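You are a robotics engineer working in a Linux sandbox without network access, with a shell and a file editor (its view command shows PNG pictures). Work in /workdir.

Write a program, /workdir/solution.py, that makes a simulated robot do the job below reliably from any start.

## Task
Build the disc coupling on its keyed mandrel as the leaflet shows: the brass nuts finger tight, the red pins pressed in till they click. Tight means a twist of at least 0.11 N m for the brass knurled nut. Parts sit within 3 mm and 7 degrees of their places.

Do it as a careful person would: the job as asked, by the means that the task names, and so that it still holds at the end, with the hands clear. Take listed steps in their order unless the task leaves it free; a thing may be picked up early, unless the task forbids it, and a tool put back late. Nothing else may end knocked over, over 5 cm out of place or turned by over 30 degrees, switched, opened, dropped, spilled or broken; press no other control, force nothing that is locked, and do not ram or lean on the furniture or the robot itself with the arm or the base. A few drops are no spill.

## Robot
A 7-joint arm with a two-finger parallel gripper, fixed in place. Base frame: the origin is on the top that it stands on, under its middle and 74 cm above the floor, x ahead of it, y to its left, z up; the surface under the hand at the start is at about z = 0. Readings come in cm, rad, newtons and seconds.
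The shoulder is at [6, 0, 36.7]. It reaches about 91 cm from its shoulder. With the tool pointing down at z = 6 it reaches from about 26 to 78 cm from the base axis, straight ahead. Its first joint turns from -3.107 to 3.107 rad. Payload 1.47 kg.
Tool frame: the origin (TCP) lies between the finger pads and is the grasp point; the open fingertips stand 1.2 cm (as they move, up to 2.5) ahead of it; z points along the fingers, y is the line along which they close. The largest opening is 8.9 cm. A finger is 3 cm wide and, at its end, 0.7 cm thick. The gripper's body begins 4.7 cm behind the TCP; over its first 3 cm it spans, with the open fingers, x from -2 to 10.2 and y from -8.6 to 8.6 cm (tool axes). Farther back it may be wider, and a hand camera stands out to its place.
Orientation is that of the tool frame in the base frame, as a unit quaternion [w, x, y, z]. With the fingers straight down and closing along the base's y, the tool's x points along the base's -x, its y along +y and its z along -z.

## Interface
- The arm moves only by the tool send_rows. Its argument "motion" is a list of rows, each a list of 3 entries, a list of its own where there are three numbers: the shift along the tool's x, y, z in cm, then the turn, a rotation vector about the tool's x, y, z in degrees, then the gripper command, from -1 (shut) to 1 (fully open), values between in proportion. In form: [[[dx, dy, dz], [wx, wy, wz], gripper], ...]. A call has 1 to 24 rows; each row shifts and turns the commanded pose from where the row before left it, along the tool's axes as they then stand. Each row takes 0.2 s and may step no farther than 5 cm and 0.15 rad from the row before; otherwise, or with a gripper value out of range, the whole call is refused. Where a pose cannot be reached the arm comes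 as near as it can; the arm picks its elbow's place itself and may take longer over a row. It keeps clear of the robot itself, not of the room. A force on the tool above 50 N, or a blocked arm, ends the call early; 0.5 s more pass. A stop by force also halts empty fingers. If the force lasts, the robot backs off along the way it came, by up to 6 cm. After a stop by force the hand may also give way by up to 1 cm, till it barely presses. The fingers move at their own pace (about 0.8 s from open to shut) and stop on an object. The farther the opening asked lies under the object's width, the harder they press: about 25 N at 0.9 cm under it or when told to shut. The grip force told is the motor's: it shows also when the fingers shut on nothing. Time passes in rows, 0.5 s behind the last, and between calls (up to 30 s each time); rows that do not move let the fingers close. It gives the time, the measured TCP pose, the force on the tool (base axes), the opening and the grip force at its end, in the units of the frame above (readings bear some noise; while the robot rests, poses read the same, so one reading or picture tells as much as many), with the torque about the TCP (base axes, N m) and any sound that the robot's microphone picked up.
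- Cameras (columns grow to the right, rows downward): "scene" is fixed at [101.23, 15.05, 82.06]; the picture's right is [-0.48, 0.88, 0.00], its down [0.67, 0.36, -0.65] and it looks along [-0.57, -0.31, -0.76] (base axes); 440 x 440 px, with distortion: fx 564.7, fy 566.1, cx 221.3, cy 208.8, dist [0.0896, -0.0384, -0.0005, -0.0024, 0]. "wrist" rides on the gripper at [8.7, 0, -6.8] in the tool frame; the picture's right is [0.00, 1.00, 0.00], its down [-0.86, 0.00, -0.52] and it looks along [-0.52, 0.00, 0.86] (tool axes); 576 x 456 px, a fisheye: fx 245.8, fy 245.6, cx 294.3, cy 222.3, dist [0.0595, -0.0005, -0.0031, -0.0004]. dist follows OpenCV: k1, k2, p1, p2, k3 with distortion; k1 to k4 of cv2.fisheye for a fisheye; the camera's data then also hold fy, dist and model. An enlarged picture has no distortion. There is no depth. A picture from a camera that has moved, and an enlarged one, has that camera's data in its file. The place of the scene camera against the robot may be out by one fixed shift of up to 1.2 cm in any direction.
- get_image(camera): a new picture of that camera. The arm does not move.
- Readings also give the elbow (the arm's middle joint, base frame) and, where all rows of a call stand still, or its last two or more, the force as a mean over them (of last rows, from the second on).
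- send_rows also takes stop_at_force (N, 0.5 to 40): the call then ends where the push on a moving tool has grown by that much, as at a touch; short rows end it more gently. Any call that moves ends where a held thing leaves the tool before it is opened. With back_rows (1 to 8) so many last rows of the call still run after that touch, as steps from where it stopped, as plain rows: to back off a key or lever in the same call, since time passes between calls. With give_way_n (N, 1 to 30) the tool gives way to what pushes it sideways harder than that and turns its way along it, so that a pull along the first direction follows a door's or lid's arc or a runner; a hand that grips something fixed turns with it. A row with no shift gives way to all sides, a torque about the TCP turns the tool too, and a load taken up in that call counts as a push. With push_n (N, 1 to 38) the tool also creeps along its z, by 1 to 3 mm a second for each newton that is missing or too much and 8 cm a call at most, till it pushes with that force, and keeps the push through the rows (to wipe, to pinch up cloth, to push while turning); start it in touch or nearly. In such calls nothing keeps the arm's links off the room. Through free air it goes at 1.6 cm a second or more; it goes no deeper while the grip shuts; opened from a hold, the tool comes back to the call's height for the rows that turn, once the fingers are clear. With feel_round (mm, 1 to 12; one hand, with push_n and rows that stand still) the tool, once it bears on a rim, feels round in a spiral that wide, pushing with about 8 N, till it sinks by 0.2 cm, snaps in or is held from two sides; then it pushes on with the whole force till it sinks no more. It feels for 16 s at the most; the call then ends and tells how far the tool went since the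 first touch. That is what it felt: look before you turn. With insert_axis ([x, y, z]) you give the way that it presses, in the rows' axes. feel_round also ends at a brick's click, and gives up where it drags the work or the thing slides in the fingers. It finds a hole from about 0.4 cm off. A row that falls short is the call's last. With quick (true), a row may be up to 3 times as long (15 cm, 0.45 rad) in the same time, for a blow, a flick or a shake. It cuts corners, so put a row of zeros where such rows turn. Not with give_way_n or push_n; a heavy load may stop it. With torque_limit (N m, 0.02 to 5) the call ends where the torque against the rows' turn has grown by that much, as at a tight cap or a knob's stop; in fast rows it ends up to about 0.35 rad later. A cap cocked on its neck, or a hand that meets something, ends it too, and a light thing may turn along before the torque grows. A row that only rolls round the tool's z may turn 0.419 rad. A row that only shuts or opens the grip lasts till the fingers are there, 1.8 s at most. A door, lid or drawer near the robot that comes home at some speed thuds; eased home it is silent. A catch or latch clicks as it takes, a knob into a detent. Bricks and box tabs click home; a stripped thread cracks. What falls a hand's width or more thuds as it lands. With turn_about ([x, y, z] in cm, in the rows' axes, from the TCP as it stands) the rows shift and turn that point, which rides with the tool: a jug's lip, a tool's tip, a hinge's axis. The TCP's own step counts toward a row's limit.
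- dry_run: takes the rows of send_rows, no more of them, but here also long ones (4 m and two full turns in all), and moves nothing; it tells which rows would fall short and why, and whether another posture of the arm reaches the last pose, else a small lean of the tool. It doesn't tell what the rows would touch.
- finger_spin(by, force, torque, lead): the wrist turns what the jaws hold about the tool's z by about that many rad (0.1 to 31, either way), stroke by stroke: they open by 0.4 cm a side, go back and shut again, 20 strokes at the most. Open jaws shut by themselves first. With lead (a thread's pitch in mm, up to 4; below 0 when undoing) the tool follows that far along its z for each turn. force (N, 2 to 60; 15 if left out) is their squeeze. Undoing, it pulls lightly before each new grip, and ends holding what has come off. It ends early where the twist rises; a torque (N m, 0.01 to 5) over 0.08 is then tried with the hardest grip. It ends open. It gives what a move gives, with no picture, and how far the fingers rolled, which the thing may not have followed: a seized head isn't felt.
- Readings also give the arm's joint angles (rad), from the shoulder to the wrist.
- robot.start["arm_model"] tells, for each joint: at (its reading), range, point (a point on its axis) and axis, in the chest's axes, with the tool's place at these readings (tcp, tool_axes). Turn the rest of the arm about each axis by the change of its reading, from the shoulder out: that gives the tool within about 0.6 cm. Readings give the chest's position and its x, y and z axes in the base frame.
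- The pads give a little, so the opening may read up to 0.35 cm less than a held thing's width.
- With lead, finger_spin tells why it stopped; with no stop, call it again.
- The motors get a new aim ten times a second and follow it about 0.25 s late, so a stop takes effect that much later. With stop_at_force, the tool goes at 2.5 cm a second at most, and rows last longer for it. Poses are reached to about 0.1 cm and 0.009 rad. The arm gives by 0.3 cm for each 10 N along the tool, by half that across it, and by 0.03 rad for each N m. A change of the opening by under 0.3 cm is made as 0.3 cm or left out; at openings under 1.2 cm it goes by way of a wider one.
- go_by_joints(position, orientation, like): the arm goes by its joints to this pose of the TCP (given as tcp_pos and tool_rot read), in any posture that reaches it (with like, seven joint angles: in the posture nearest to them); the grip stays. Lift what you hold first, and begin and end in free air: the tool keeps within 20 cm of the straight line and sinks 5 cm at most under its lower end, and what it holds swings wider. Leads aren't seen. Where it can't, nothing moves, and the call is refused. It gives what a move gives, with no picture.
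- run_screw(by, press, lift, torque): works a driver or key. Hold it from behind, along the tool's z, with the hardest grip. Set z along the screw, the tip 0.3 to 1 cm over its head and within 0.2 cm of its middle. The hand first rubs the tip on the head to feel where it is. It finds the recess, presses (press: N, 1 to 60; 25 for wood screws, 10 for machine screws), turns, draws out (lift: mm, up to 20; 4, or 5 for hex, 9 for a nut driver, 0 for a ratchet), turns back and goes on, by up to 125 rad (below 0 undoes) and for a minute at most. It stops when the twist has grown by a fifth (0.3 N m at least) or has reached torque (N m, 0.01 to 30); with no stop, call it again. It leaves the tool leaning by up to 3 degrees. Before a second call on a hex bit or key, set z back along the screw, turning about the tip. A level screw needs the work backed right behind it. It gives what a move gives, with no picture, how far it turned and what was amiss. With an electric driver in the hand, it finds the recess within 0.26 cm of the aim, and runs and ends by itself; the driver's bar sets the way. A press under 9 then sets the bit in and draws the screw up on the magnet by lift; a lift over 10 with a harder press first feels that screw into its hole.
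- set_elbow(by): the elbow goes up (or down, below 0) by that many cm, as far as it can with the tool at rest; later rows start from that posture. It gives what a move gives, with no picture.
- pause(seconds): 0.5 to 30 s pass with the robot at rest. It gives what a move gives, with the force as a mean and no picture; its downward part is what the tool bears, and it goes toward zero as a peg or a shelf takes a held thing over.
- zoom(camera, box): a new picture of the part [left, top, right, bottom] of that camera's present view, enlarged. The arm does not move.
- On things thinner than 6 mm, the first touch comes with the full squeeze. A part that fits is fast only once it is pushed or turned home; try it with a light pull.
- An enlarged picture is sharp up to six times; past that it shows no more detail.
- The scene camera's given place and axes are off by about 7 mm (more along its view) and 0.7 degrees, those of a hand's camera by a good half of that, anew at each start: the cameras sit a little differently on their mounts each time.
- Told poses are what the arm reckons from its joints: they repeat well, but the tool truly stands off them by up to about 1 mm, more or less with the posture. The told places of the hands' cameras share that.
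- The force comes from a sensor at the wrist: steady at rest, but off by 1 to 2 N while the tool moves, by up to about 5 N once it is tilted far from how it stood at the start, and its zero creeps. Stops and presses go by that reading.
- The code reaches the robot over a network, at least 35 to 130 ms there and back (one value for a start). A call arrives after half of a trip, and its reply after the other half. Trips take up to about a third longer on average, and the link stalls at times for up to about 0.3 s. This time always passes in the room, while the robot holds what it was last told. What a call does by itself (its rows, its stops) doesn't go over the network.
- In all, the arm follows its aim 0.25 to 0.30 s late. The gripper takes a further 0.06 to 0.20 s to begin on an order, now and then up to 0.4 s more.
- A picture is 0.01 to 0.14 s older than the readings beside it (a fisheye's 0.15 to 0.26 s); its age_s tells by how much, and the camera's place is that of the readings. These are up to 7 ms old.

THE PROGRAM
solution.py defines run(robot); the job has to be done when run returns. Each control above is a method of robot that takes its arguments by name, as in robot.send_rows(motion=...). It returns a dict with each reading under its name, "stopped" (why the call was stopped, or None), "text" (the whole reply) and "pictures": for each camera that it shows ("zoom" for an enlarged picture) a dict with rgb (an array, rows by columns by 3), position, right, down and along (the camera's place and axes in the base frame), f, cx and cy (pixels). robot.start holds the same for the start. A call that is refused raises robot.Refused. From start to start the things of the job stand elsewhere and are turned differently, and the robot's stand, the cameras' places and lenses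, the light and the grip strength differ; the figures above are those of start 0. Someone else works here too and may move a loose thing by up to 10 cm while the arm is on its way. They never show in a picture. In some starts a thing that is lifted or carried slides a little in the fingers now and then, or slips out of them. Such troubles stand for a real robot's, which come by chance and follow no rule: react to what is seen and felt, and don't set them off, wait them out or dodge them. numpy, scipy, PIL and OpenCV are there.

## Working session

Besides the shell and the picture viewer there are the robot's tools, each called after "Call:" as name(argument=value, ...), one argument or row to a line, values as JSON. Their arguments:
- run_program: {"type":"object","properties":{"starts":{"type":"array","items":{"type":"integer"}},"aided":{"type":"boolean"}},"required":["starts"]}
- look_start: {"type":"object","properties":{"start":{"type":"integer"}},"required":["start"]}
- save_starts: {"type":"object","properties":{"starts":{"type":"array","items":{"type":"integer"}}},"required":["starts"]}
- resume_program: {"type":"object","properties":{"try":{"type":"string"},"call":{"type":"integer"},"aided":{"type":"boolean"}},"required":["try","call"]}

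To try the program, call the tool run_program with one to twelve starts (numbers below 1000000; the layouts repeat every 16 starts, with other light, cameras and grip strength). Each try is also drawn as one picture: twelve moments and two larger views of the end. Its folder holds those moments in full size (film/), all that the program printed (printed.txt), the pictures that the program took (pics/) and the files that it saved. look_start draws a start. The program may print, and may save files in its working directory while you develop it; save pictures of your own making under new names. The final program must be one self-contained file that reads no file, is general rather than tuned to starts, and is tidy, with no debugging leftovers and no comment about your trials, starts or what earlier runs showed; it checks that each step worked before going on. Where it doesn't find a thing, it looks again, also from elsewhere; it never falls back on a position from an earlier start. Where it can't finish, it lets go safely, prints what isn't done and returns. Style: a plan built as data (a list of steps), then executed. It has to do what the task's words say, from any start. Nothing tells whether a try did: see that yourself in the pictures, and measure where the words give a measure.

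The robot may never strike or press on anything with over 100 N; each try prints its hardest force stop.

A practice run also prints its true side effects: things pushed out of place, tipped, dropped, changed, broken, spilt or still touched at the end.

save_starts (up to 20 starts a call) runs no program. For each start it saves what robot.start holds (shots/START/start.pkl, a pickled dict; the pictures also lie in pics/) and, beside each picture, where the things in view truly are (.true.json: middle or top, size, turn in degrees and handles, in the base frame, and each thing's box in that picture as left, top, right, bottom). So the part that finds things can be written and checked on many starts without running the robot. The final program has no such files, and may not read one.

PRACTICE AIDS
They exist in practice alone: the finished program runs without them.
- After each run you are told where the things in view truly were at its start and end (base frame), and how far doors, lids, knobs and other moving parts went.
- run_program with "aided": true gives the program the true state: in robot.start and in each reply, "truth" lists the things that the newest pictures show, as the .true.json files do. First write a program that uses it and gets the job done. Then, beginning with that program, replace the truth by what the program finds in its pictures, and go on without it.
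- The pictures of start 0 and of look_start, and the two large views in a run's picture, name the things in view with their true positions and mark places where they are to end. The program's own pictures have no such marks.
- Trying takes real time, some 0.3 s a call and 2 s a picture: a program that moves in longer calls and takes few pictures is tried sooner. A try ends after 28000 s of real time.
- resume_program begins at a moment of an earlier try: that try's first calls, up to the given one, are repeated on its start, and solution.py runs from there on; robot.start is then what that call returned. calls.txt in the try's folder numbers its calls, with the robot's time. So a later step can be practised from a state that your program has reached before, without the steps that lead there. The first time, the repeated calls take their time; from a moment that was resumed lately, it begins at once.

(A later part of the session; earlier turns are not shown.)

```bash
cd /workdir; cat src/e_bench.py
```

```text
# ---------------------------------------------------------------- the bench

SEARCH_RANGE, TAPE_TINT = 46, (0.125, -0.185)
WAIST = {"spacer bush": BUSH_HEIGHT / 2, "brass nut": NUT_HEIGHT / 2, "red pin": 2.6}
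RADIUS = {"spacer bush": 0.7, "brass nut": 0.8, "red pin": 0.7}
# For each kind, the height of its telling outline and the turn after which that repeats.
OUTLINES = {"pin block": (2.4, np.pi), "nut block": (1.0, np.pi),
            "studded hub": (HUB_HEIGHT, THIRD), "drilled hub": (FLANGE, THIRD),
            "flex ring": (RING_THICKNESS, THIRD), "brass nut": (NUT_HEIGHT, DEG),
            "spacer bush": (BUSH_HEIGHT, DEG)}
UPRIGHT = [0.3, 0.3, 0.01, 1e-4, 1e-4, 0.1]


class Grid:
    """Square cells over a patch of the bench; arrays on it are indexed [y, x]."""

    def __init__(self, centre, half, cell):
        self.cell, self.size = cell, int(2 * half / cell)
        self.corner = np.asarray(centre[:2], float) - half

    def points(self, z):
        x, y = np.meshgrid(*(self.corner[:, None] + self.cell * np.arange(self.size)))
        return np.dstack([x, y, np.full_like(x, z)])

    def place(self, row, column):
        return self.corner + self.cell * np.array([column, row])

    def index(self, points):
        cells = np.rint((points[..., :2] - self.corner) / self.cell).astype(int)
        cells = np.clip(cells, 0, self.size - 1)
        return cells[..., 1], cells[..., 0]

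    def stencil(self, half):
        steps = self.cell * np.arange(-int(half / self.cell), int(half / self.cell) + 1)
        return np.meshgrid(steps, steps)

    def grow(self, mask, by):
        """The mask grown by so many cm, or shrunk if that is negative."""
        if by < 0:
            return ~self.grow(mask == 0, -by)
        distance = cv2.distanceTransform((mask == 0).astype(np.uint8), cv2.DIST_L2, 5)
        return distance * self.cell <= by

    def peaks(self, score, floor, apart, count):
        score, found = score.copy(), []
        while len(found) < count and score.max() > floor:
            row, column = np.unravel_index(score.argmax(), score.shape)
            found.append((row, column))
            cv2.circle(score, (int(column), int(row)), int(apart / self.cell), -1, -1)
        return found


def mean_over(image, stencil):
    return cv2.filter2D(image.astype(np.float32), -1, (stencil / stencil.sum()).astype(np.float32),
                        borderType=cv2.BORDER_CONSTANT)


def plate_guesses(shots):
    """Likely poses of the mandrel's plate: blue rectangles of its size with green round them."""
    grid = Grid((10, 0), 85, 0.5)
    points, blue, green, views = grid.points(PLATE_TOP), 0, 0, 0
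    for shot in shots:
        pixels = shot.project(points)
        rgb = sample(shot.smooth, pixels)
        seen = shot.contains(pixels) & (rgb.mean(axis=2) > 0.12)
        red_tint, blue_tint = np.moveaxis(chroma(rgb), 2, 0)
        blue = blue + seen * ((blue_tint > 0.03) & (red_tint < -0.05))
        green = green + seen * ((blue_tint < -0.02) & (red_tint < -0.03))
        views = views + seen
    blue, green = blue / np.maximum(views, 1), green / np.maximum(views, 1)
    x, y = grid.stencil(10)
    yaws, scores = np.arange(0, np.pi, 7.5 * DEG), []
    for yaw in yaws:
        distance = slab(-4.8, 4.8, -5.2, 5.2)(*polar(np.hypot(x, y), np.arctan2(y, x) - yaw))
        scores.append(mean_over(blue - green, distance < 0)
                      + mean_over(green - blue, (distance > 0) & (distance < 2)))
    scores = np.array(scores)
    return [shift(*grid.place(*cell)) @ turn(z=yaws[scores[:, cell[0], cell[1]].argmax()])
            for cell in grid.peaks(scores.max(axis=0), 0.7, 8, 3)]


def bench_tint(shots, plate):
    """The chroma of the bench top, as seen round the plate."""
    places = apply(plate, [(*polar(radius, angle), 0) for radius in (9, 12, 15)
                           for angle in np.arange(0, 2 * np.pi, 0.1)])
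    return np.median(np.vstack([chroma(sample(shot.smooth, shot.project(places)))
                                [shot.sees(places)] for shot in shots]), axis=0)


def patches(mask, area):
    """The mask without its specks and without patches smaller than `area`."""
    mask = cv2.morphologyEx(mask.astype(np.uint8), cv2.MORPH_OPEN, np.ones((3, 3)))
    _, labels, stats, _ = cv2.connectedComponentsWithStats(mask)
    return mask & (stats[:, cv2.CC_STAT_AREA] > area)[labels]


def bare_bench(shot, tint, known):
    """The pixels that show the bare bench top, the yellow tape on it or the `known` points."""
    colour, lit = chroma(shot.smooth) - tint, shot.smooth.mean(axis=2) > 0.09
    bare = patches(lit & (np.linalg.norm(colour, axis=2) < 0.042), 150)
    marks = patches(lit & (np.linalg.norm(colour - TAPE_TINT, axis=2) < 0.045), 300)
    pixels = shot.project(known)
    marks[tuple(pixels[shot.contains(pixels, 0)].astype(int).T[::-1])] = 1
    return (bare | cv2.dilate(marks, np.ones((9, 9)))).astype(np.float32)


def carve(grid, shots, tint, plate, known):
    """How high unknown things may stand on each cell, and on which cells parts may lie.

    Air is free where some picture shows the bare bench through it.  A large hidden area is
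    taken for a leaflet, whose face leans away from the plate.
    """
    masks, ground = [bare_bench(shot, tint, known) for shot in shots], grid.points(0)

    def free(points):
        pixels = [shot.project(points) for shot in shots]
        return np.any([(sample(mask, where) > 0.7) & shot.contains(where)
                       for shot, mask, where in zip(shots, masks, pixels)], axis=0)

    bare = grid.grow(grid.grow(free(ground), -0.5), 0.5)
    outline = cv2.convexHull(cv2.findNonZero(bare.astype(np.uint8)))
    top = grid.grow(cv2.fillConvexPoly(np.zeros(bare.shape, np.uint8), outline, 1), -1.5)
    hidden = ~bare
    for shot, mask in zip(shots, masks):
        pixels = shot.project(ground)
        fingertips = shot.project(apply(shot.hand.pose, (FINGER_HALF_WIDTH, 0, 2.5)))[1]
        hidden |= (shot.contains(pixels) & (pixels[..., 1] < fingertips - 15)
                   & (sample(mask, pixels) < 0.5))
    from_stand = STAND.solids[0][0](ground[..., 0], ground[..., 1])
    hidden &= from_stand > 3
    large = hidden & grid.grow(grid.grow(hidden, -8), 11)
    large = top & grid.grow(grid.grow(large, 5), -5)
    heights, small = np.float32(STAND_TOP * (from_stand < 0.2)), top & hidden & ~large
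    levels = [0.8, 1.2, *np.arange(1.6, 4.1, 0.6), *np.arange(5, 10)]
    for z, above in zip(levels, levels[1:]):
        heights[small] = np.where(free(ground[small] + z * UP), heights[small], above)
    heights = np.maximum(heights, 7 * (grid.grow(heights > 6.5, 1) & (from_stand > 2)))
    heights[np.linalg.norm(ground, axis=2) < COLUMN_RADIUS] = COLUMN_TOP
    inward = -np.sign((ground - plate[:3, 3]) @ plate[:3, 0])[..., None] * plate[:3, 0]
    behind = large.copy()
    for depth in np.arange(0.5, 10, 0.5):
        heights[behind] = min(TALLEST, 3 * depth + 1)
        behind &= large[grid.index(ground + depth * inward)]
    return heights, top & ~grid.grow(large, -1.5) & (from_stand > 0)


def from_above(grid, shots, z, values):
    """The mean over the pictures of `values` of each, laid flat on the plane at height z."""
    points = grid.points(z)
    total, views = np.zeros((2, *points.shape[:2], 2), np.float32)
    for shot in shots:
        coarse = shot.contains(shot.project(points[::8, ::8]))
        left, top, width, height = 8 * np.array(cv2.boundingRect(coarse.astype(np.uint8)))
        window = np.s_[top:top + height, left:left + width]
        if width:
            pixels = shot.project(points[window])
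            seen = shot.contains(pixels)[..., None]
            total[window] += seen * values(shot, pixels)
            views[window] += seen
    return total / np.maximum(views, 1.3)


def outline_guesses(grid, shots, shape, z, yaws, count):
    """Upright poses where the edges of a shape at height z match those in the pictures."""
    field = from_above(grid, shots, z, lambda s, at: edge_field(sample(s.features, at), 0.015))
    field = cv2.GaussianBlur(field, (0, 0), 0.7)
    middle, scores = int(shape.extent / grid.cell) + 1, []
    for yaw in yaws:
        edges = moved(turn(z=yaw), shape.rims[abs(shape.rims[:, 2] - z) < 0.1])
        columns, rows = (np.rint(edges[:, :2] / grid.cell).astype(int) + middle).T
        kernel = np.zeros((2 * middle + 1, 2 * middle + 1, 2), np.float32)
        dx, dy = edges[:, 3:5].T
        wanted = np.column_stack([dy ** 2 - dx ** 2, -2 * dx * dy])
        np.add.at(kernel, (rows, columns), wanted / len(edges))
        scores.append(sum(cv2.filter2D(field[..., k], -1, kernel[..., k]) for k in (0, 1)))
    scores = np.array(scores)
    return [shift(*grid.place(*cell)) @ turn(z=yaws[scores[:, cell[0], cell[1]].argmax()])
            for cell in grid.peaks(scores.max(axis=0), 0.15, 1.2, count)]


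class Part:
    """A thing of the job, where it was last seen and, on the stack, which slot it takes."""

    def __init__(self, kind, pose, slot=None):
        self.kind, self.shape, self.pose, self.slot = kind, SHAPES[kind], pose, slot

    @property
    def body(self):
        return Body(self.shape, self.pose)

    @property
    def middle(self):
        """The middle of a sleeve or of a pin's head; for other things, that of the foot."""
        return apply(self.pose, (0, 0, WAIST.get(self.kind, 0)))

    @property
    def upright(self):
        return self.pose[2, 2] > 0.95

    @property
    def heading(self):
        """The way that the lower end of a part on its side points."""
        return np.arctan2(-self.pose[1, 2], -self.pose[0, 2])

    @property
    def points(self):
        return apply(self.pose, self.shape.skin)

    def covers(self, place, margin=0.4):
        """Whether the part, seen from above, comes within `margin` of a place."""
        points = np.vstack([self.points, self.middle])
        return np.hypot(*(points[:, :2] - place[:2]).T).min() < margin


def joined(parts):
    """Upright parts as one body, in the frame of the first."""
    def placed(outline, back):
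        return lambda x, y: outline(*(row[0] * x + row[1] * y + row[3] for row in back[:2]))

    solids, rims, barrels = [], [], []
    for part in parts:
        local = inverse(parts[0].pose) @ part.pose
        solids += [(placed(outline, inverse(local)), bottom + local[2, 3], top + local[2, 3])
                   for outline, bottom, top in part.shape.solids]
        barrels += [(*apply(local, (x, y, 0))[:2], radius, bottom + local[2, 3], top + local[2, 3])
                    for x, y, radius, bottom, top in part.shape.barrels]
        rims.append(moved(local, part.shape.rims))
    return Body(Shape(solids, rims, barrels), parts[0].pose)


def lying(kind, place, heading=0.0, pitch=0.0):
    """The pose of a sleeve or pin on its side, with its lower end towards `heading`."""
    return (shift(*place[:2], RADIUS[kind] + 0.45 * abs(pitch)) @ turn(z=heading)
            @ turn(y=-np.pi / 2 - pitch) @ shift(z=-WAIST[kind]))


def shank_heading(head, shots):
    """The way from a pin's head along which a narrow streak stands out from its ground."""
    headings = np.arange(0, 2 * np.pi, 4 * DEG)
    strip = np.array([[(x, y, 0) for x in np.arange(1.0, 2.3, 0.2)] for y in (-0.55, 0, 0.55)])
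    points, score = np.array([head + apply(turn(z=heading), strip) for heading in headings]), 0
    for shot in shots:
        left, middle, right = np.moveaxis(sample(shot.features, shot.project(points)), 1, 0)
        score += np.minimum(*np.linalg.norm([middle - left, middle - right], axis=-1)).mean(axis=1)
    return headings[(score + np.roll(score, 1) + np.roll(score, -1)).argmax()]


def locate_lying(kind, place, heading, shots, plate, others=()):
    """Fits a sleeve or pin on its side, flat or propped on the plate."""
    flat = lying(kind, place, heading)
    propped = SHAPES["mandrel"].covers(apply(inverse(plate), flat[:3, 3]), 0.1)
    part = Part(kind, lying(kind, place, heading, 22 * DEG * propped))
    ranges = {0: (0.3, 0.1), 1: (0.3, 0.1), 5: (10 * DEG, 3 * DEG)}
    spread = [0.3, 0.3, 0.02 + 0.1 * propped, 1e-4, 0.005 + 0.1 * propped, 0.2]
    return locate(part.body, shots, ranges, spread, others, frame(part.middle) @ turn(z=heading))


def turn_to_keyway(pose, shots, others=()):
    """The hub's pose among three like ones that has the dark keyway on its x axis."""
    slot = [(x, y, HUB_HEIGHT) for x in (1.13, 1.2, 1.27) for y in (-0.15, 0, 0.15)]
    poses = [pose @ turn(z=angle) for angle in KEY_SIDE]
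    return min(poses, key=lambda p: brightness(shots, apply(p, slot), others) or 1)


def top_tint(part, shots, tint):
    """How much redder and bluer than the bench a sleeve's top looks in each picture."""
    points = apply(part.pose, arc(0.55, 2 * WAIST[part.kind], 12)[:, :3])
    return np.array([np.median(chroma(sample(shot.smooth, shot.project(points))), axis=0) - tint
                     for shot in shots]).T


def facing(shots, place):
    """The pictures that show a place, the one from straightest above first."""
    return sorted((shot for shot in shots if shot.sees(np.array([place], float))[0]),
                  key=lambda shot: np.hypot(*(shot.eye - place)[:2]))


def find_pins(shots, plate, is_open):
    grid, pins = Grid(plate[:3, 3], SEARCH_RANGE, 0.125), []
    redness = from_above(grid, shots, 1.0, lambda shot, at: chroma(sample(shot.smooth, at)))
    redness = mean_over(np.minimum(redness[..., 0], 0.4), disc(0.6)(*grid.stencil(0.7)) < 0)
    for cell in grid.peaks(redness, 0.23, 1.2, 12):
        head = np.array([*grid.place(*cell), 0.9])
        views = facing(shots, head)[:3]
        if views and is_open(head):
            fit = locate_lying("red pin", head, shank_heading(head, views), views, plate)
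            if fit.quality > 0.3:
                pins.append(Part("red pin", fit.pose))
    return pins


def rate_upright(kind, shots, plate, tint, is_open):
    """Upright things of a kind that the pictures may show, each with the quality of its fit."""
    (z, symmetry), sleeve = OUTLINES[kind], kind in WAIST
    grid = Grid(plate[:3, 3], SEARCH_RANGE, 0.125 if sleeve else 0.2)
    yaws = np.arange(0, symmetry, 4 * DEG)
    for guess in outline_guesses(grid, shots, SHAPES[kind], z, yaws, 20 if sleeve else 2):
        views = facing(shots, guess[:3, 3])[:3]
        if views and is_open(guess[:3, 3]):
            pose, quality = refine(Body(SHAPES[kind], guess), views, UPRIGHT, reach=0.25)
            part = Part(kind, turn_to_keyway(pose, views) if "hub" in kind else pose)
            if sleeve:
                red, blue = top_tint(part, views, tint)
                quality += 0.15 if (blue.min() < -0.02) == (kind == "brass nut") else -0.1
                quality *= red.max() > 0.03
            yield quality, part


def find_parts(shots, plate, tint, is_open):
    """The loose things that stand or lie wherever `is_open` allows, the surest first."""
    found = find_pins(shots, plate, is_open)

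    def vacant(place):
        return is_open(place) and not any(part.covers(place) for part in found)

    for kinds in (OUTLINES.keys() - WAIST.keys(), OUTLINES.keys() & WAIST.keys()):
        rated = [pair for kind in kinds for pair in rate_upright(kind, shots, plate, tint, vacant)]
        for quality, part in sorted(rated, key=lambda pair: -pair[0]):
            if quality > 0.6 and vacant(part.middle):
                found.append(part)
    return found
```

```bash
cd /workdir; cat src/f_plan.py src/g_scout.py
```

```text
# ---------------------------------------------------------------- keeping clear

CRUISE, FOLDED_REACH = 6.5, 24
POISE = (-0.36, 0.0, 2.42, 0.0, 0.8)


class Bench:
    """What is known of the bench: the mandrel, what is built on it and what lies about."""

    def __init__(self, plate):
        self.mandrel, self.built, self.loose = Part("mandrel", plate), [], []
        self.grid = Grid(plate[:3, 3], 66, 0.4)
        self.relief = np.full((self.grid.size, self.grid.size), TALLEST, np.float32)
        self.tint = self.open = None

    @property
    def parts(self):
        return [self.mandrel, *self.built, *self.loose]

    def guides(self, kind):
        """The built parts by which a part of this kind is aimed, its base first."""
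        stack = [self.mandrel, *self.built]
        return stack[[part.kind for part in stack].index(JOINTS[kind].base):]

    def seat(self, kind, slot, base=None):
        """Where a part belongs, given where its base is seen.

        The drilled hub shares the play of the key between the mandrel and the ring.
        """
        base = self.guides(kind)[0].pose if base is None else base
        play = wrap(yaw_of(base) - yaw_of(self.mandrel.pose)) * (kind == "drilled hub")
        return seat(kind, slot, base) @ turn(z=-0.15 * play)

    def height_of(self, part):
        """How far a built part stands above its seat."""
        return part.pose[2, 3] - self.seat(part.kind, part.slot)[2, 3]

    def free_slots(self, kind, shoulder):
        """The slots still to be filled; the nearest comes last, so it can serve as a holder."""
        slots = sorted(range(len(JOINTS[kind].angles)),
                       key=lambda slot: gap(self.seat(kind, slot), frame(shoulder)))
        taken = [part.slot for part in self.built if part.kind == kind]
        return [slot for slot in slots[1:] + slots[:1] if slot not in taken]

    def take_stock(self, wide_shots, close_ups):
        """Finds the loose parts anew, and the relief of whatever else stands there."""
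        self.tint = bench_tint(wide_shots, self.mandrel.pose)
        self.loose = [part for part in self.loose if part.slot is not None]
        self.map_relief(wide_shots + close_ups)
        self.loose += find_parts(close_ups, self.mandrel.pose, self.tint, self.is_open)
        self.map_relief(wide_shots + close_ups)

    def map_relief(self, shots):
        known = np.vstack([STAND.skin, *(part.points for part in self.parts)])
        self.relief, self.open = carve(self.grid, shots, self.tint, self.mandrel.pose, known)

    def is_open(self, place):
        on_plate = self.mandrel.shape.covers(apply(inverse(self.mandrel.pose), place), 0)
        return self.open[self.grid.index(place)] and not on_plate


class Obstacles:
    """How high things stand on a patch of the bench, when grown by various margins."""

    def __init__(self, bench, parts, grid):
        self.grid, self.grown = grid, {}
        self.heights = bench.relief[bench.grid.index(grid.points(0))]
        for part in parts:
            points = part.points
            np.maximum.at(self.heights, grid.index(points), points[:, 2])
        self.heights[[0, -1]] = self.heights[:, [0, -1]] = 0

    def headroom(self, points, margin):
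        """The least height of the points over what stands within `margin` of them."""
        if margin not in self.grown:
            x, y = self.grid.stencil(margin + 1e-6)
            self.grown[margin] = cv2.dilate(self.heights, np.uint8(np.hypot(x, y) < margin + 0.03))
        return (points[..., 2] - self.grown[margin][self.grid.index(points)]).min()


class Planner:
    """Chooses grasps and ways that the arm can reach and that touch nothing."""

    SQUEEZES = [(0.7, 1.5, 0.0), (0.4, 1.0, 0.7), (0.2, 0.6, 2.0)]

    def __init__(self, model, bench, parts):
        self.model, self.bench, self.parts, self.patches = model, bench, parts, {}
        self.wide = Obstacles(bench, parts, bench.grid)

    def near(self, place):
        key = tuple(np.rint(place[:2] / 6))
        if key not in self.patches:
            self.patches[key] = Obstacles(self.bench, self.parts, Grid(6 * np.array(key), 28, 0.1))
        return self.patches[key]

    def tightness(self, pose, openings):
        """A cost for how little room the hand has at a pose; infinite if it would touch."""
        fingers, rest = (apply(pose, np.vstack(cloud))
                         for cloud in zip(*(hand_points(round(w, 1)) for w in openings)))
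        obstacles = self.near(pose[:3, 3])
        for finger_margin, margin, cost in self.SQUEEZES:
            if (obstacles.headroom(fingers, finger_margin) > 0.09
                    and obstacles.headroom(rest, margin) > margin):
                return cost
        return np.inf

    def arm_is_clear(self, joints):
        poses, points, _ = self.model.forward(np.atleast_2d(joints))
        flange = poses[:, :3, 3] - 24 * poses[:, :3, 2]
        links = [np.linspace(points[:, 5], end, 4) for end in (flange, points[:, [3, 5]].mean(1))]
        links = np.reshape(links, (-1, 3))
        links = links[np.hypot(*(links - self.model.shoulder)[:, :2].T) > 22]
        return not len(links) or self.wide.headroom(links, 5.5) > 5.5

    def rank(self, poses, openings, costs):
        """Yields (index, cost, joints) for the usable poses, the best first."""
        costs = np.array([cost + self.tightness(pose, widths) if np.isfinite(cost) else cost
                          for pose, widths, cost in zip(poses, openings, costs)])
        roomy = np.flatnonzero(np.isfinite(costs))
        if len(roomy):
            joints, strain = self.model.solve(np.array(poses)[roomy])
            reach = np.hypot(*self.model.wrist(np.array(poses)[roomy])[:, :2].T)
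            total = (costs[roomy] + strain + 0.15 * abs(joints[:, 6])
                     + 0.8 * np.clip(FOLDED_REACH - reach, 0, None))
            for k in np.argsort(total)[:np.isfinite(total).sum()]:
                pose, cloud = poses[roomy[k]], hand_cloud(max(openings[roomy[k]]))
                way = [raised(pose, z) for z in np.linspace(self.shortfall(pose, cloud) + 1, -0.3, 5)]
                postures, arrived = self.model.descend(np.array(way), np.tile(joints[k], (5, 1)))
                if arrived.all() and self.arm_is_clear(postures):
                    yield roomy[k], total[k], joints[k]

    def shortfall(self, poses, cloud):
        """By how much points that ride with the tool are too low for travel at these poses."""
        poses = np.reshape(poses, (-1, 4, 4))
        points = cloud @ poses[:, :3, :3].transpose(0, 2, 1) + poses[:, None, :3, 3]
        return max(0.0, 2.2 - self.wide.headroom(points, 2.0), CRUISE - points[..., 2].min())

    def way_is_clear(self, first, last, cloud):
        joints = np.linspace(first, last, int(abs(last - first).max() / 0.02) + 2)
        return (self.shortfall(self.model.forward(joints)[0], cloud) < 0.8
                and self.arm_is_clear(joints))

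    def postures_above(self, joints):
        """Postures to pass through on the way from or to the given one."""
        pose = self.model.forward(joints[None])[0][0]
        bearing = np.arctan2(pose[1, 3], pose[0, 3] - self.model.shoulder[0])
        found = [self.model.follow(raised(pose, height), joints) for height in (5, 12, 22)]
        return [joints, *(posture for posture in found if posture is not None),
                np.array([bearing, *POISE, joints[6]])]

    def routes(self, first, last, cloud):
        """Yields clear ways between two postures, as lists of postures, the shortest first."""
        ways = [np.array([first, out, back, last])
                for out, back in product(self.postures_above(first), self.postures_above(last))]
        for way in sorted(ways, key=lambda w: abs(np.diff(w, axis=0))[:, :6].max(axis=1).sum()):
            if all(self.way_is_clear(*leg, cloud) for leg in zip(way, way[1:])):
                yield [end for begin, end in zip(way, way[1:]) if abs(end - begin).max() > 1e-3]

    def free_spots(self, near):
        """Places on the bare bench with room round them, in easy reach and not far off."""
        grid = self.bench.grid
        points, bare = grid.points(0)[..., :2], (self.wide.heights < 0.1) & self.bench.open
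        room = grid.cell * cv2.distanceTransform(bare.astype(np.uint8), cv2.DIST_L2, 5)
        reach, detour, from_plate = (np.linalg.norm(points - place[:2], axis=2) for place in
                                     (self.model.shoulder, near, self.bench.mandrel.middle))
        score = (20 + np.minimum(room, 8) - 0.04 * detour - 0.15 * abs(from_plate - 16)
                 - 0.3 * np.clip(abs(reach - 48) - 10, 0, None))
        return [grid.place(*cell) for cell in grid.peaks(score * (room > 3.5), 0, 6, 8)]


# ---------------------------------------------------------------- grasps

Grasp = namedtuple("Grasp", "pose width opening cost fit_to_place")


def pinch(point, floor, width, heading, tilt=0.0, offset=0.0, cost=0.0, fit_to_place=True,
          slack=0.9, roll=0.0):
    """A grasp round `point` with the fingers' lowest corner at the height `floor`.

    The point lies `offset` from the middle of the pads, towards the camera.
    """
    to_corner = FINGER_HALF_WIDTH + offset * np.sign(tilt)
    depth = (point[2] - floor - to_corner * abs(np.sin(tilt))) / np.cos(tilt)
    pose = (frame(point) @ hand_down(heading) @ turn(x=roll) @ turn(y=tilt)
            @ shift(-offset, 0, depth - tip_depth(width)))
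    return Grasp(pose, width, min(width + slack, MAX_OPENING), cost if depth > 0.12 else np.inf,
                 fit_to_place)


def grasps(part, north):
    """The ways to take hold of a part as it lies; some only serve to move it elsewhere."""
    headings, yaw = north + np.arange(0, 360, 15) * DEG, yaw_of(part.pose)
    leaning = [(side * tilt * DEG, -side * offset, 1 + tilt / 20)
               for tilt, offset in ((10, 0.2), (20, 0.7), (20, 1.1), (35, 1.1)) for side in (-1, 1)]
    if not part.upright:
        return list(lying_grasps(part))
    if part.kind == "studded hub":
        return [pinch(apply(part.pose, (*polar(1.28, arm), 2.35)), 1.3 - abs(tilt) / 30, 7.04,
                      yaw + arm + side * np.pi / 2, tilt * DEG, cost=abs(tilt) / 8, slack=1.6)
                for arm, side, tilt in product(STUD_SIDE, (-1, 1), (0, -10, 10, -20, 20))]
    if part.kind == "drilled hub":
        return [pinch(apply(part.pose, (0, 0, 2.2)), 1.25, 3.8, heading, tilt, offset, cost)
                for heading in headings for tilt, offset, cost in [(0, 0, 0), *leaning[:4]]]
    if part.kind == "flex ring":
        return [pinch(apply(part.pose, (*polar(BOLT_CIRCLE, bush), 0.9)), 0.47, 1.4,
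                      yaw + bush + np.pi + aside, tilt, offset, cost + 0.5 * abs(aside))
                for bush, aside in product(KEY_SIDE, np.arange(-150, 181, 30) * DEG)
                for tilt, offset, cost in [(0, 0, 0), *leaning[:6]]]
    point, nut = part.middle + 0.2 * UP, part.kind == "brass nut"
    holds = [(0, offset, 2 * abs(offset)) for offset in (0, -0.55, 0.55, -1.1, 1.1)] + leaning
    return [pinch(point + 0.2 * nut * UP, point[2] - 0.45, 2 * RADIUS[part.kind], heading, tilt,
                  offset, cost + 3 * (slack < 0.9), not (nut and offset), slack)
            for heading, (tilt, offset, cost), slack in product(headings, holds, (0.9, 0.5))]


def lying_grasps(part):
    """Grasps of a pin or sleeve on its side: by its sides, or a pin by its shank or its ends.

    To be stood up, it is held with the fingers slanting towards its lower end.
    """
    ahead, pitch = part.heading, np.arcsin(-part.pose[2, 2])
    holds = [(part.middle, 2 * RADIUS[part.kind], 0.0, 0.0)]
    if part.kind == "red pin":
        holds += [(apply(part.pose, (0, 0, 0.9)), 0.6, 0.0, 4.0),
                  (apply(part.pose, (0, 0, PIN_LENGTH / 2)), PIN_LENGTH, np.pi / 2, 4.0)]
    for (point, width, across, extra), side, tilt, offset, (under, slack) in product(
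            holds, (1, -1), np.arange(-40, 61, 10) * DEG, (-1.25, -1.1, -0.6, 0, 0.6, 1.1, 1.25),
            [(0.55, 0.9), (0.32, 0.55)]):
        slant = side * tilt - pitch
        to_place = not extra and side > 0 and slant > 34 * DEG and offset == -1.1
        cost = abs(slant - 50 * DEG) * 3 if to_place else 0.5 + abs(tilt) + abs(offset) / 2
        grasp = pinch(point, point[2] - under, width, ahead + across + (side < 0) * np.pi, tilt,
                      offset, cost + extra + 3 * (slack < 0.9), to_place, slack,
                      -0.6 * side * pitch * bool(across))
        yield grasp if clasps(grasp, part) else grasp._replace(cost=np.inf)


def clasps(grasp, part):
    """Whether nothing wider than the grasp comes between the pads."""
    x, y, z = apply(inverse(grasp.pose), part.points).T
    between = (abs(x) < FINGER_HALF_WIDTH + 0.15) & (z < tip_depth(grasp.width) + 0.15)
    return not (abs(y[between]) > grasp.width / 2 + 0.25).any()


# ---------------------------------------------------------------- where parts go

# A part's slots lie at `angles` on a circle of `radius`, `rise` above the foot of its base.
# It first meets its guide `entry` above the seat and is let go of `release` above the seat.
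Joint = namedtuple("Joint", "base radius angles rise entry release")
RING_SEAT = HUB_HEIGHT + BUSH_HEIGHT
JOINTS = {
    "studded hub": Joint("mandrel", 0, [0], PLATE_TOP, MANDREL_TOP - PLATE_TOP, 0),
    "spacer bush": Joint("studded hub", BOLT_CIRCLE, STUD_SIDE, HUB_HEIGHT, 2.1, 0),
    "flex ring": Joint("studded hub", 0, [0], RING_SEAT, 1.1, 0),
    "brass nut": Joint("studded hub", BOLT_CIRCLE, STUD_SIDE, RING_SEAT + RING_THICKNESS, 0.8, 0.55),
    "drilled hub": Joint("studded hub", 0, [0], RING_SEAT + RING_HEIGHT, 1.3, 0),
    "red pin": Joint("drilled hub", BOLT_CIRCLE, KEY_SIDE, FLANGE - PIN_SHANK, PIN_SHANK, 1.1)}


def seat(kind, slot, base):
    """Where a part belongs, given the pose of the part that it goes on."""
    joint = JOINTS[kind]
    return base @ shift(*polar(joint.radius, joint.angles[slot]), joint.rise)


def like_turns(kind):
    """The turns about its axis that make no difference to a part."""
    if kind in WAIST:
        return [turn(z=angle) for angle in np.arange(0, 360, 15) * DEG]
    return [turn(z=angle) for angle in (KEY_SIDE if kind == "flex ring" else [0])]


def nominal_seat(kind, slot, plate):
    base = JOINTS[kind].base
    return seat(kind, slot, plate if base == "mandrel" else nominal_seat(base, 0, plate))


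# ---------------------------------------------------------------- moving and looking

SURVEY_HEIGHT = 32
NEAR_VIEWS = [(-13, 0), (-13, 25), (13, 25), (13, 0), (13, -25), (-13, -25)]
FAR_VIEWS = [(-13, 42), (13, 42), (34, 22), (34, 0), (34, -22), (13, -42), (-13, -42)]


class Missing(Setback):
    """A part is not where it was thought to be."""


class Scout:
    """Takes the hand about the bench and keeps track of what is where."""

    def __init__(self, robot):
        self.arm, self.bench = Arm(robot), Bench(shift(40))
        self.load = self.held = None

    def planner(self, without=(), extra=()):
        parts = [part for part in self.bench.parts if part not in without]
        return Planner(self.arm.model, self.bench, [*parts, *extra])

    def riders(self):
        """Points of the hand and of what it holds, in the tool frame."""
        load = [apply(self.held, self.load.shape.skin[::9])] if self.load else []
        return np.vstack([hand_cloud(self.arm.opening), *load])

    def rise(self, extra=0.0):
        """Goes straight up till the hand is clear of all things."""
        height = self.planner().shortfall(self.arm.pose, self.riders()) + extra
        if height > 0.3:
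            self.arm.glide(raised(self.arm.pose, height), step=1.0)

    def travel(self, pose, joints):
        """Goes to the pose, or as far above it as is needed to stay clear of all things."""
        self.rise()
        planner, cloud = self.planner(), self.riders()
        last = self.arm.model.follow(raised(pose, planner.shortfall(pose, cloud)), joints)
        for skipped in (0, 2, 4, 6) if last is not None else ():
            for route in islice(planner.routes(self.arm.joints, last, cloud), skipped, skipped + 1):
                with suppress(Refusal):
                    for posture in route:
                        self.arm.swing(posture)
                    return
        raise Refusal("there is no clear way for the arm")

    def go_to_any(self, choices):
        """Travels to the first of some (pose, joints) that the arm can get to."""
        for pose, joints in islice(choices, 5):
            with suppress(Refusal):
                self.travel(pose, joints)
                self.arm.settle()
                return pose
        raise Refusal("the arm cannot get there")

    def visit(self, poses, costs):
        """Goes to the best of several viewpoints."""
        joints, strain = self.arm.model.solve(poses)
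        order = np.argsort(strain + costs)[:np.isfinite(strain).sum()]
        self.go_to_any((poses[best], joints[best]) for best in order)

    def overlook(self, place):
        """Brings the camera high over a place, or as near to that as the arm reaches."""
        shoulder = self.arm.model.shoulder[:2]
        away = place[:2] - shoulder
        bearing, poses, costs = np.arctan2(away[1], away[0]), [], []
        for reach, aside in product(np.arange(28, 82, 4), np.arange(-120, 121, 60) * DEG):
            pose = hand_down(bearing + aside, 25 * DEG)
            pose[:2, 3] = shoulder + polar(reach, bearing) - (pose @ self.arm.camera)[:2, 3]
            poses.append(raised(pose, SURVEY_HEIGHT))
            costs.append(abs(reach - np.hypot(*away)) / 4 + 0.2 * abs(aside))
        self.visit(poses, costs)

    def sides(self, place):
        """Yields each time that the camera has come to another side of a place."""
        away = place - self.arm.model.shoulder
        for heading in np.arctan2(away[1], away[0]) + np.array([0, THIRD, -THIRD]):
            with suppress(Refusal):
                self.visit([shift(*place[:2], 14) @ hand_down(heading)], [0])
                yield

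    def plate_candidates(self):
        pictures = self.arm.robot.start["pictures"]
        yield from plate_guesses([Shot(picture, Mount()) for picture in pictures.values()])
        for bearing in np.array([0, -60, -120, 60, 120]) * DEG:
            self.overlook(np.array(polar(55, bearing)))
            yield from plate_guesses([self.arm.picture()])

    def find_mandrel(self):
        for guess in self.plate_candidates():
            self.bench = Bench(guess)
            self.overlook(guess[:3, 3])
            shot = self.arm.close_up(guess[:3, 3], 10)
            fit = max((locate_plate(guess @ turn(z=yaw), shot, 3) for yaw in (0, np.pi / 2)),
                      key=lambda fit: fit.quality)
            if fit.quality > 0.5:
                self.bench = Bench(levelled(fit.pose))
                return shot
        raise Setback("the mandrel is nowhere to be seen")

    def scan(self, views):
        """Wide and enlarged pictures from over places that are given in the plate's frame."""
        wide_shots, close_ups = [], []
        for place in apply(self.bench.mandrel.pose, [(*view, 0) for view in views]):
            with suppress(Refusal):
                self.overlook(place)
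                wide_shots.append(self.arm.picture())
                close_ups.append(self.arm.close_up(place, 20))
        if not wide_shots:
            raise Setback("the bench could not be looked over")
        return wide_shots, close_ups

    def survey(self):
        """Finds the mandrel and the parts, and calibrates the camera on the way."""
        shots = [self.find_mandrel()]
        mandrel, mount = self.bench.mandrel, self.arm.mount
        wide_shots, close_ups = self.scan(NEAR_VIEWS)
        shots += close_ups
        mandrel.pose = calibrate(mount, mandrel.pose, shots).pose
        self.bench.take_stock(wide_shots, close_ups)
        shots += [self.arm.close_up(mandrel.points[::50]) for _ in self.sides(mandrel.middle)]
        mandrel.pose = turn_to_key(calibrate(mount, mandrel.pose, shots).pose, shots)

    def lacking(self):
        """How many parts of each kind are neither built in nor known to lie about."""
        return (Counter({kind: len(joint.angles) for kind, joint in JOINTS.items()})
                - Counter(part.kind for part in self.bench.parts))

    def look_again(self):
        """Surveys the loose parts anew; farther out too, unless all of them show."""
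        wide_shots, close_ups = [], []
        for views in (NEAR_VIEWS, FAR_VIEWS):
            for gathered, more in zip((wide_shots, close_ups), self.scan(views)):
                gathered += more
            self.bench.take_stock(wide_shots, close_ups)
            trace("looked again", dict(self.lacking()))
            if not self.lacking():
                return

    def neighbours(self, part):
        return [other.body for other in self.bench.parts
                if other is not part and gap(other.pose, part.pose) < 12]

    def pinpoint(self, part):
        """Locates a loose part closely from where the hand is."""
        shot, others = self.arm.close_up(part.points[::20], 1.0), self.neighbours(part)
        if part.upright:
            swivel = 0 if part.kind in WAIST else 6 * DEG
            fit = locate(part.body, [shot], {0: (0.6, 0.1), 1: (0.6, 0.1), 5: (swivel, 2 * DEG)},
                         UPRIGHT, others)
        else:
            fit = locate_lying(part.kind, part.middle, part.heading, [shot],
                               self.bench.mandrel.pose, others)
        trace("pinpoint", part.kind, fit.quality, (fit.pose - part.pose)[:3, 3], shot=shot, body=Body(part.shape, fit.pose))
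        if fit.quality < 0.4:
            self.bench.loose.remove(part)
            raise Missing(f"the {part.kind} is not where it was")
        part.pose = fit.pose

    def check_grip(self):
        self.arm.settle()
        if self.arm.opening < 0.3:
            kind, self.load = self.load.kind, None
            raise Missing(f"the {kind} has slipped out of the fingers")

    def check_load(self):
        """Measures how the held part sits in the fingers; its depth, only if that has changed."""
        self.check_grip()
        arm, part = self.arm, self.load
        body, pivot = Body(part.shape, arm.pose @ self.held), arm.pose @ shift(z=2)
        shot = arm.close_up(apply(body.pose, part.shape.skin[::20]), 0.8)
        fit = locate(body, [shot], {0: (0.9, 0.1), 2: (0.9, 0.1), 4: (24 * DEG, 3 * DEG)},
                     [0.6, 0.05, 0.6, 0.01, 0.2, 0.05], pivot=pivot)
        slide = untwist(inverse(pivot) @ fit.pose @ inverse(body.pose) @ pivot)
        if abs(slide[2]) < 0.17 and abs(slide[4]) < 2.5 * DEG:
            fit = refine(body, [shot], [0.3, 0.05, 0.06, 0.01, 0.01, 0.05], (), pivot, fit.pose, 0.08)
        trace("held", part.kind, fit.quality, slide, untwist(inverse(pivot) @ fit.pose @ inverse(body.pose) @ pivot), arm.opening, shot=shot, body=Body(part.shape, fit.pose))
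        if fit.quality < 0.45:
            raise Setback(f"the {part.kind} sits askew in the fingers")
        self.held = inverse(arm.pose) @ fit.pose

    def sight(self, parts):
        """An enlarged picture of parts of the stack, past what the hand holds."""
        shot = self.arm.close_up(np.vstack([part.points[::40] for part in parts]), 0.3)
        if self.load:
            shot.blockers.append(Body(self.load.shape, self.arm.pose @ self.held))
        return shot

    def fit_stack(self, parts, shots):
        """Where the first of some built parts seems to be, as the arm stands now.

        The key lets the parts swivel a little, which is noted.
        """
        body, mandrel = joined(parts), self.bench.mandrel
        others = [] if mandrel in parts else [mandrel.body]
        fit = locate(body, shots, {0: (0.15, 0.15), 1: (0.15, 0.15), 5: (10 * DEG, 2 * DEG)},
                     [0.15, 0.15, 0.07, 0.003, 0.003, 0.1], others)
        trace("stack", parts[0].kind, fit.quality, untwist(inverse(body.pose) @ fit.pose), shot=shots[-1], body=Body(body.shape, fit.pose))
        if fit.quality < 0.35:
            raise Setback(f"the {parts[0].kind} is not seen in its place")
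        swivel = turn(z=yaw_of(fit.pose) - yaw_of(body.pose))
        for part in parts if others else ():
            part.pose = mandrel.pose @ swivel @ inverse(mandrel.pose) @ part.pose
        return fit.pose

    def sighting(self, part):
        """Where a built part seems to be from here, or None; its height is noted."""
        stack = self.bench.guides(part.kind)
        with suppress(Setback):
            shot = self.sight(stack)
            seen = self.fit_stack(stack, [shot]) @ inverse(stack[0].pose) @ part.pose
            across = 0.03 if part.kind in WAIST else 0.1
            fit = locate(Body(part.shape, seen), [shot], {0: (0, 0.1), 2: (1.4, 0.07)},
                         [across, across, 1, 0.02, 0.02, 0.05], self.neighbours(part))
            trace("sighting", part.kind, fit.quality, untwist(inverse(seen) @ fit.pose), "height", fit.pose[2, 3] - seen[2, 3] + self.bench.height_of(part), shot=shot, body=Body(part.shape, fit.pose))
            if fit.quality > 0.5:
                part.pose = raised(part.pose, fit.pose[2, 3] - seen[2, 3])
                return raised(seen, fit.pose[2, 3] - seen[2, 3])

    def is_seated(self, part, allowance):
        """Whether a built part stands no higher than that over its seat, as seen from any side."""
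        self.rise()
        self.arm.settle()
        seen = False
        for _ in chain([None], self.sides(self.bench.mandrel.middle)):
            if self.sighting(part) is not None:
                seen = True
                if self.bench.height_of(part) < allowance:
                    return True
        if not seen:
            self.bench.built.remove(part)
            raise Missing(f"the {part.kind} is not in its place")
        return False
```

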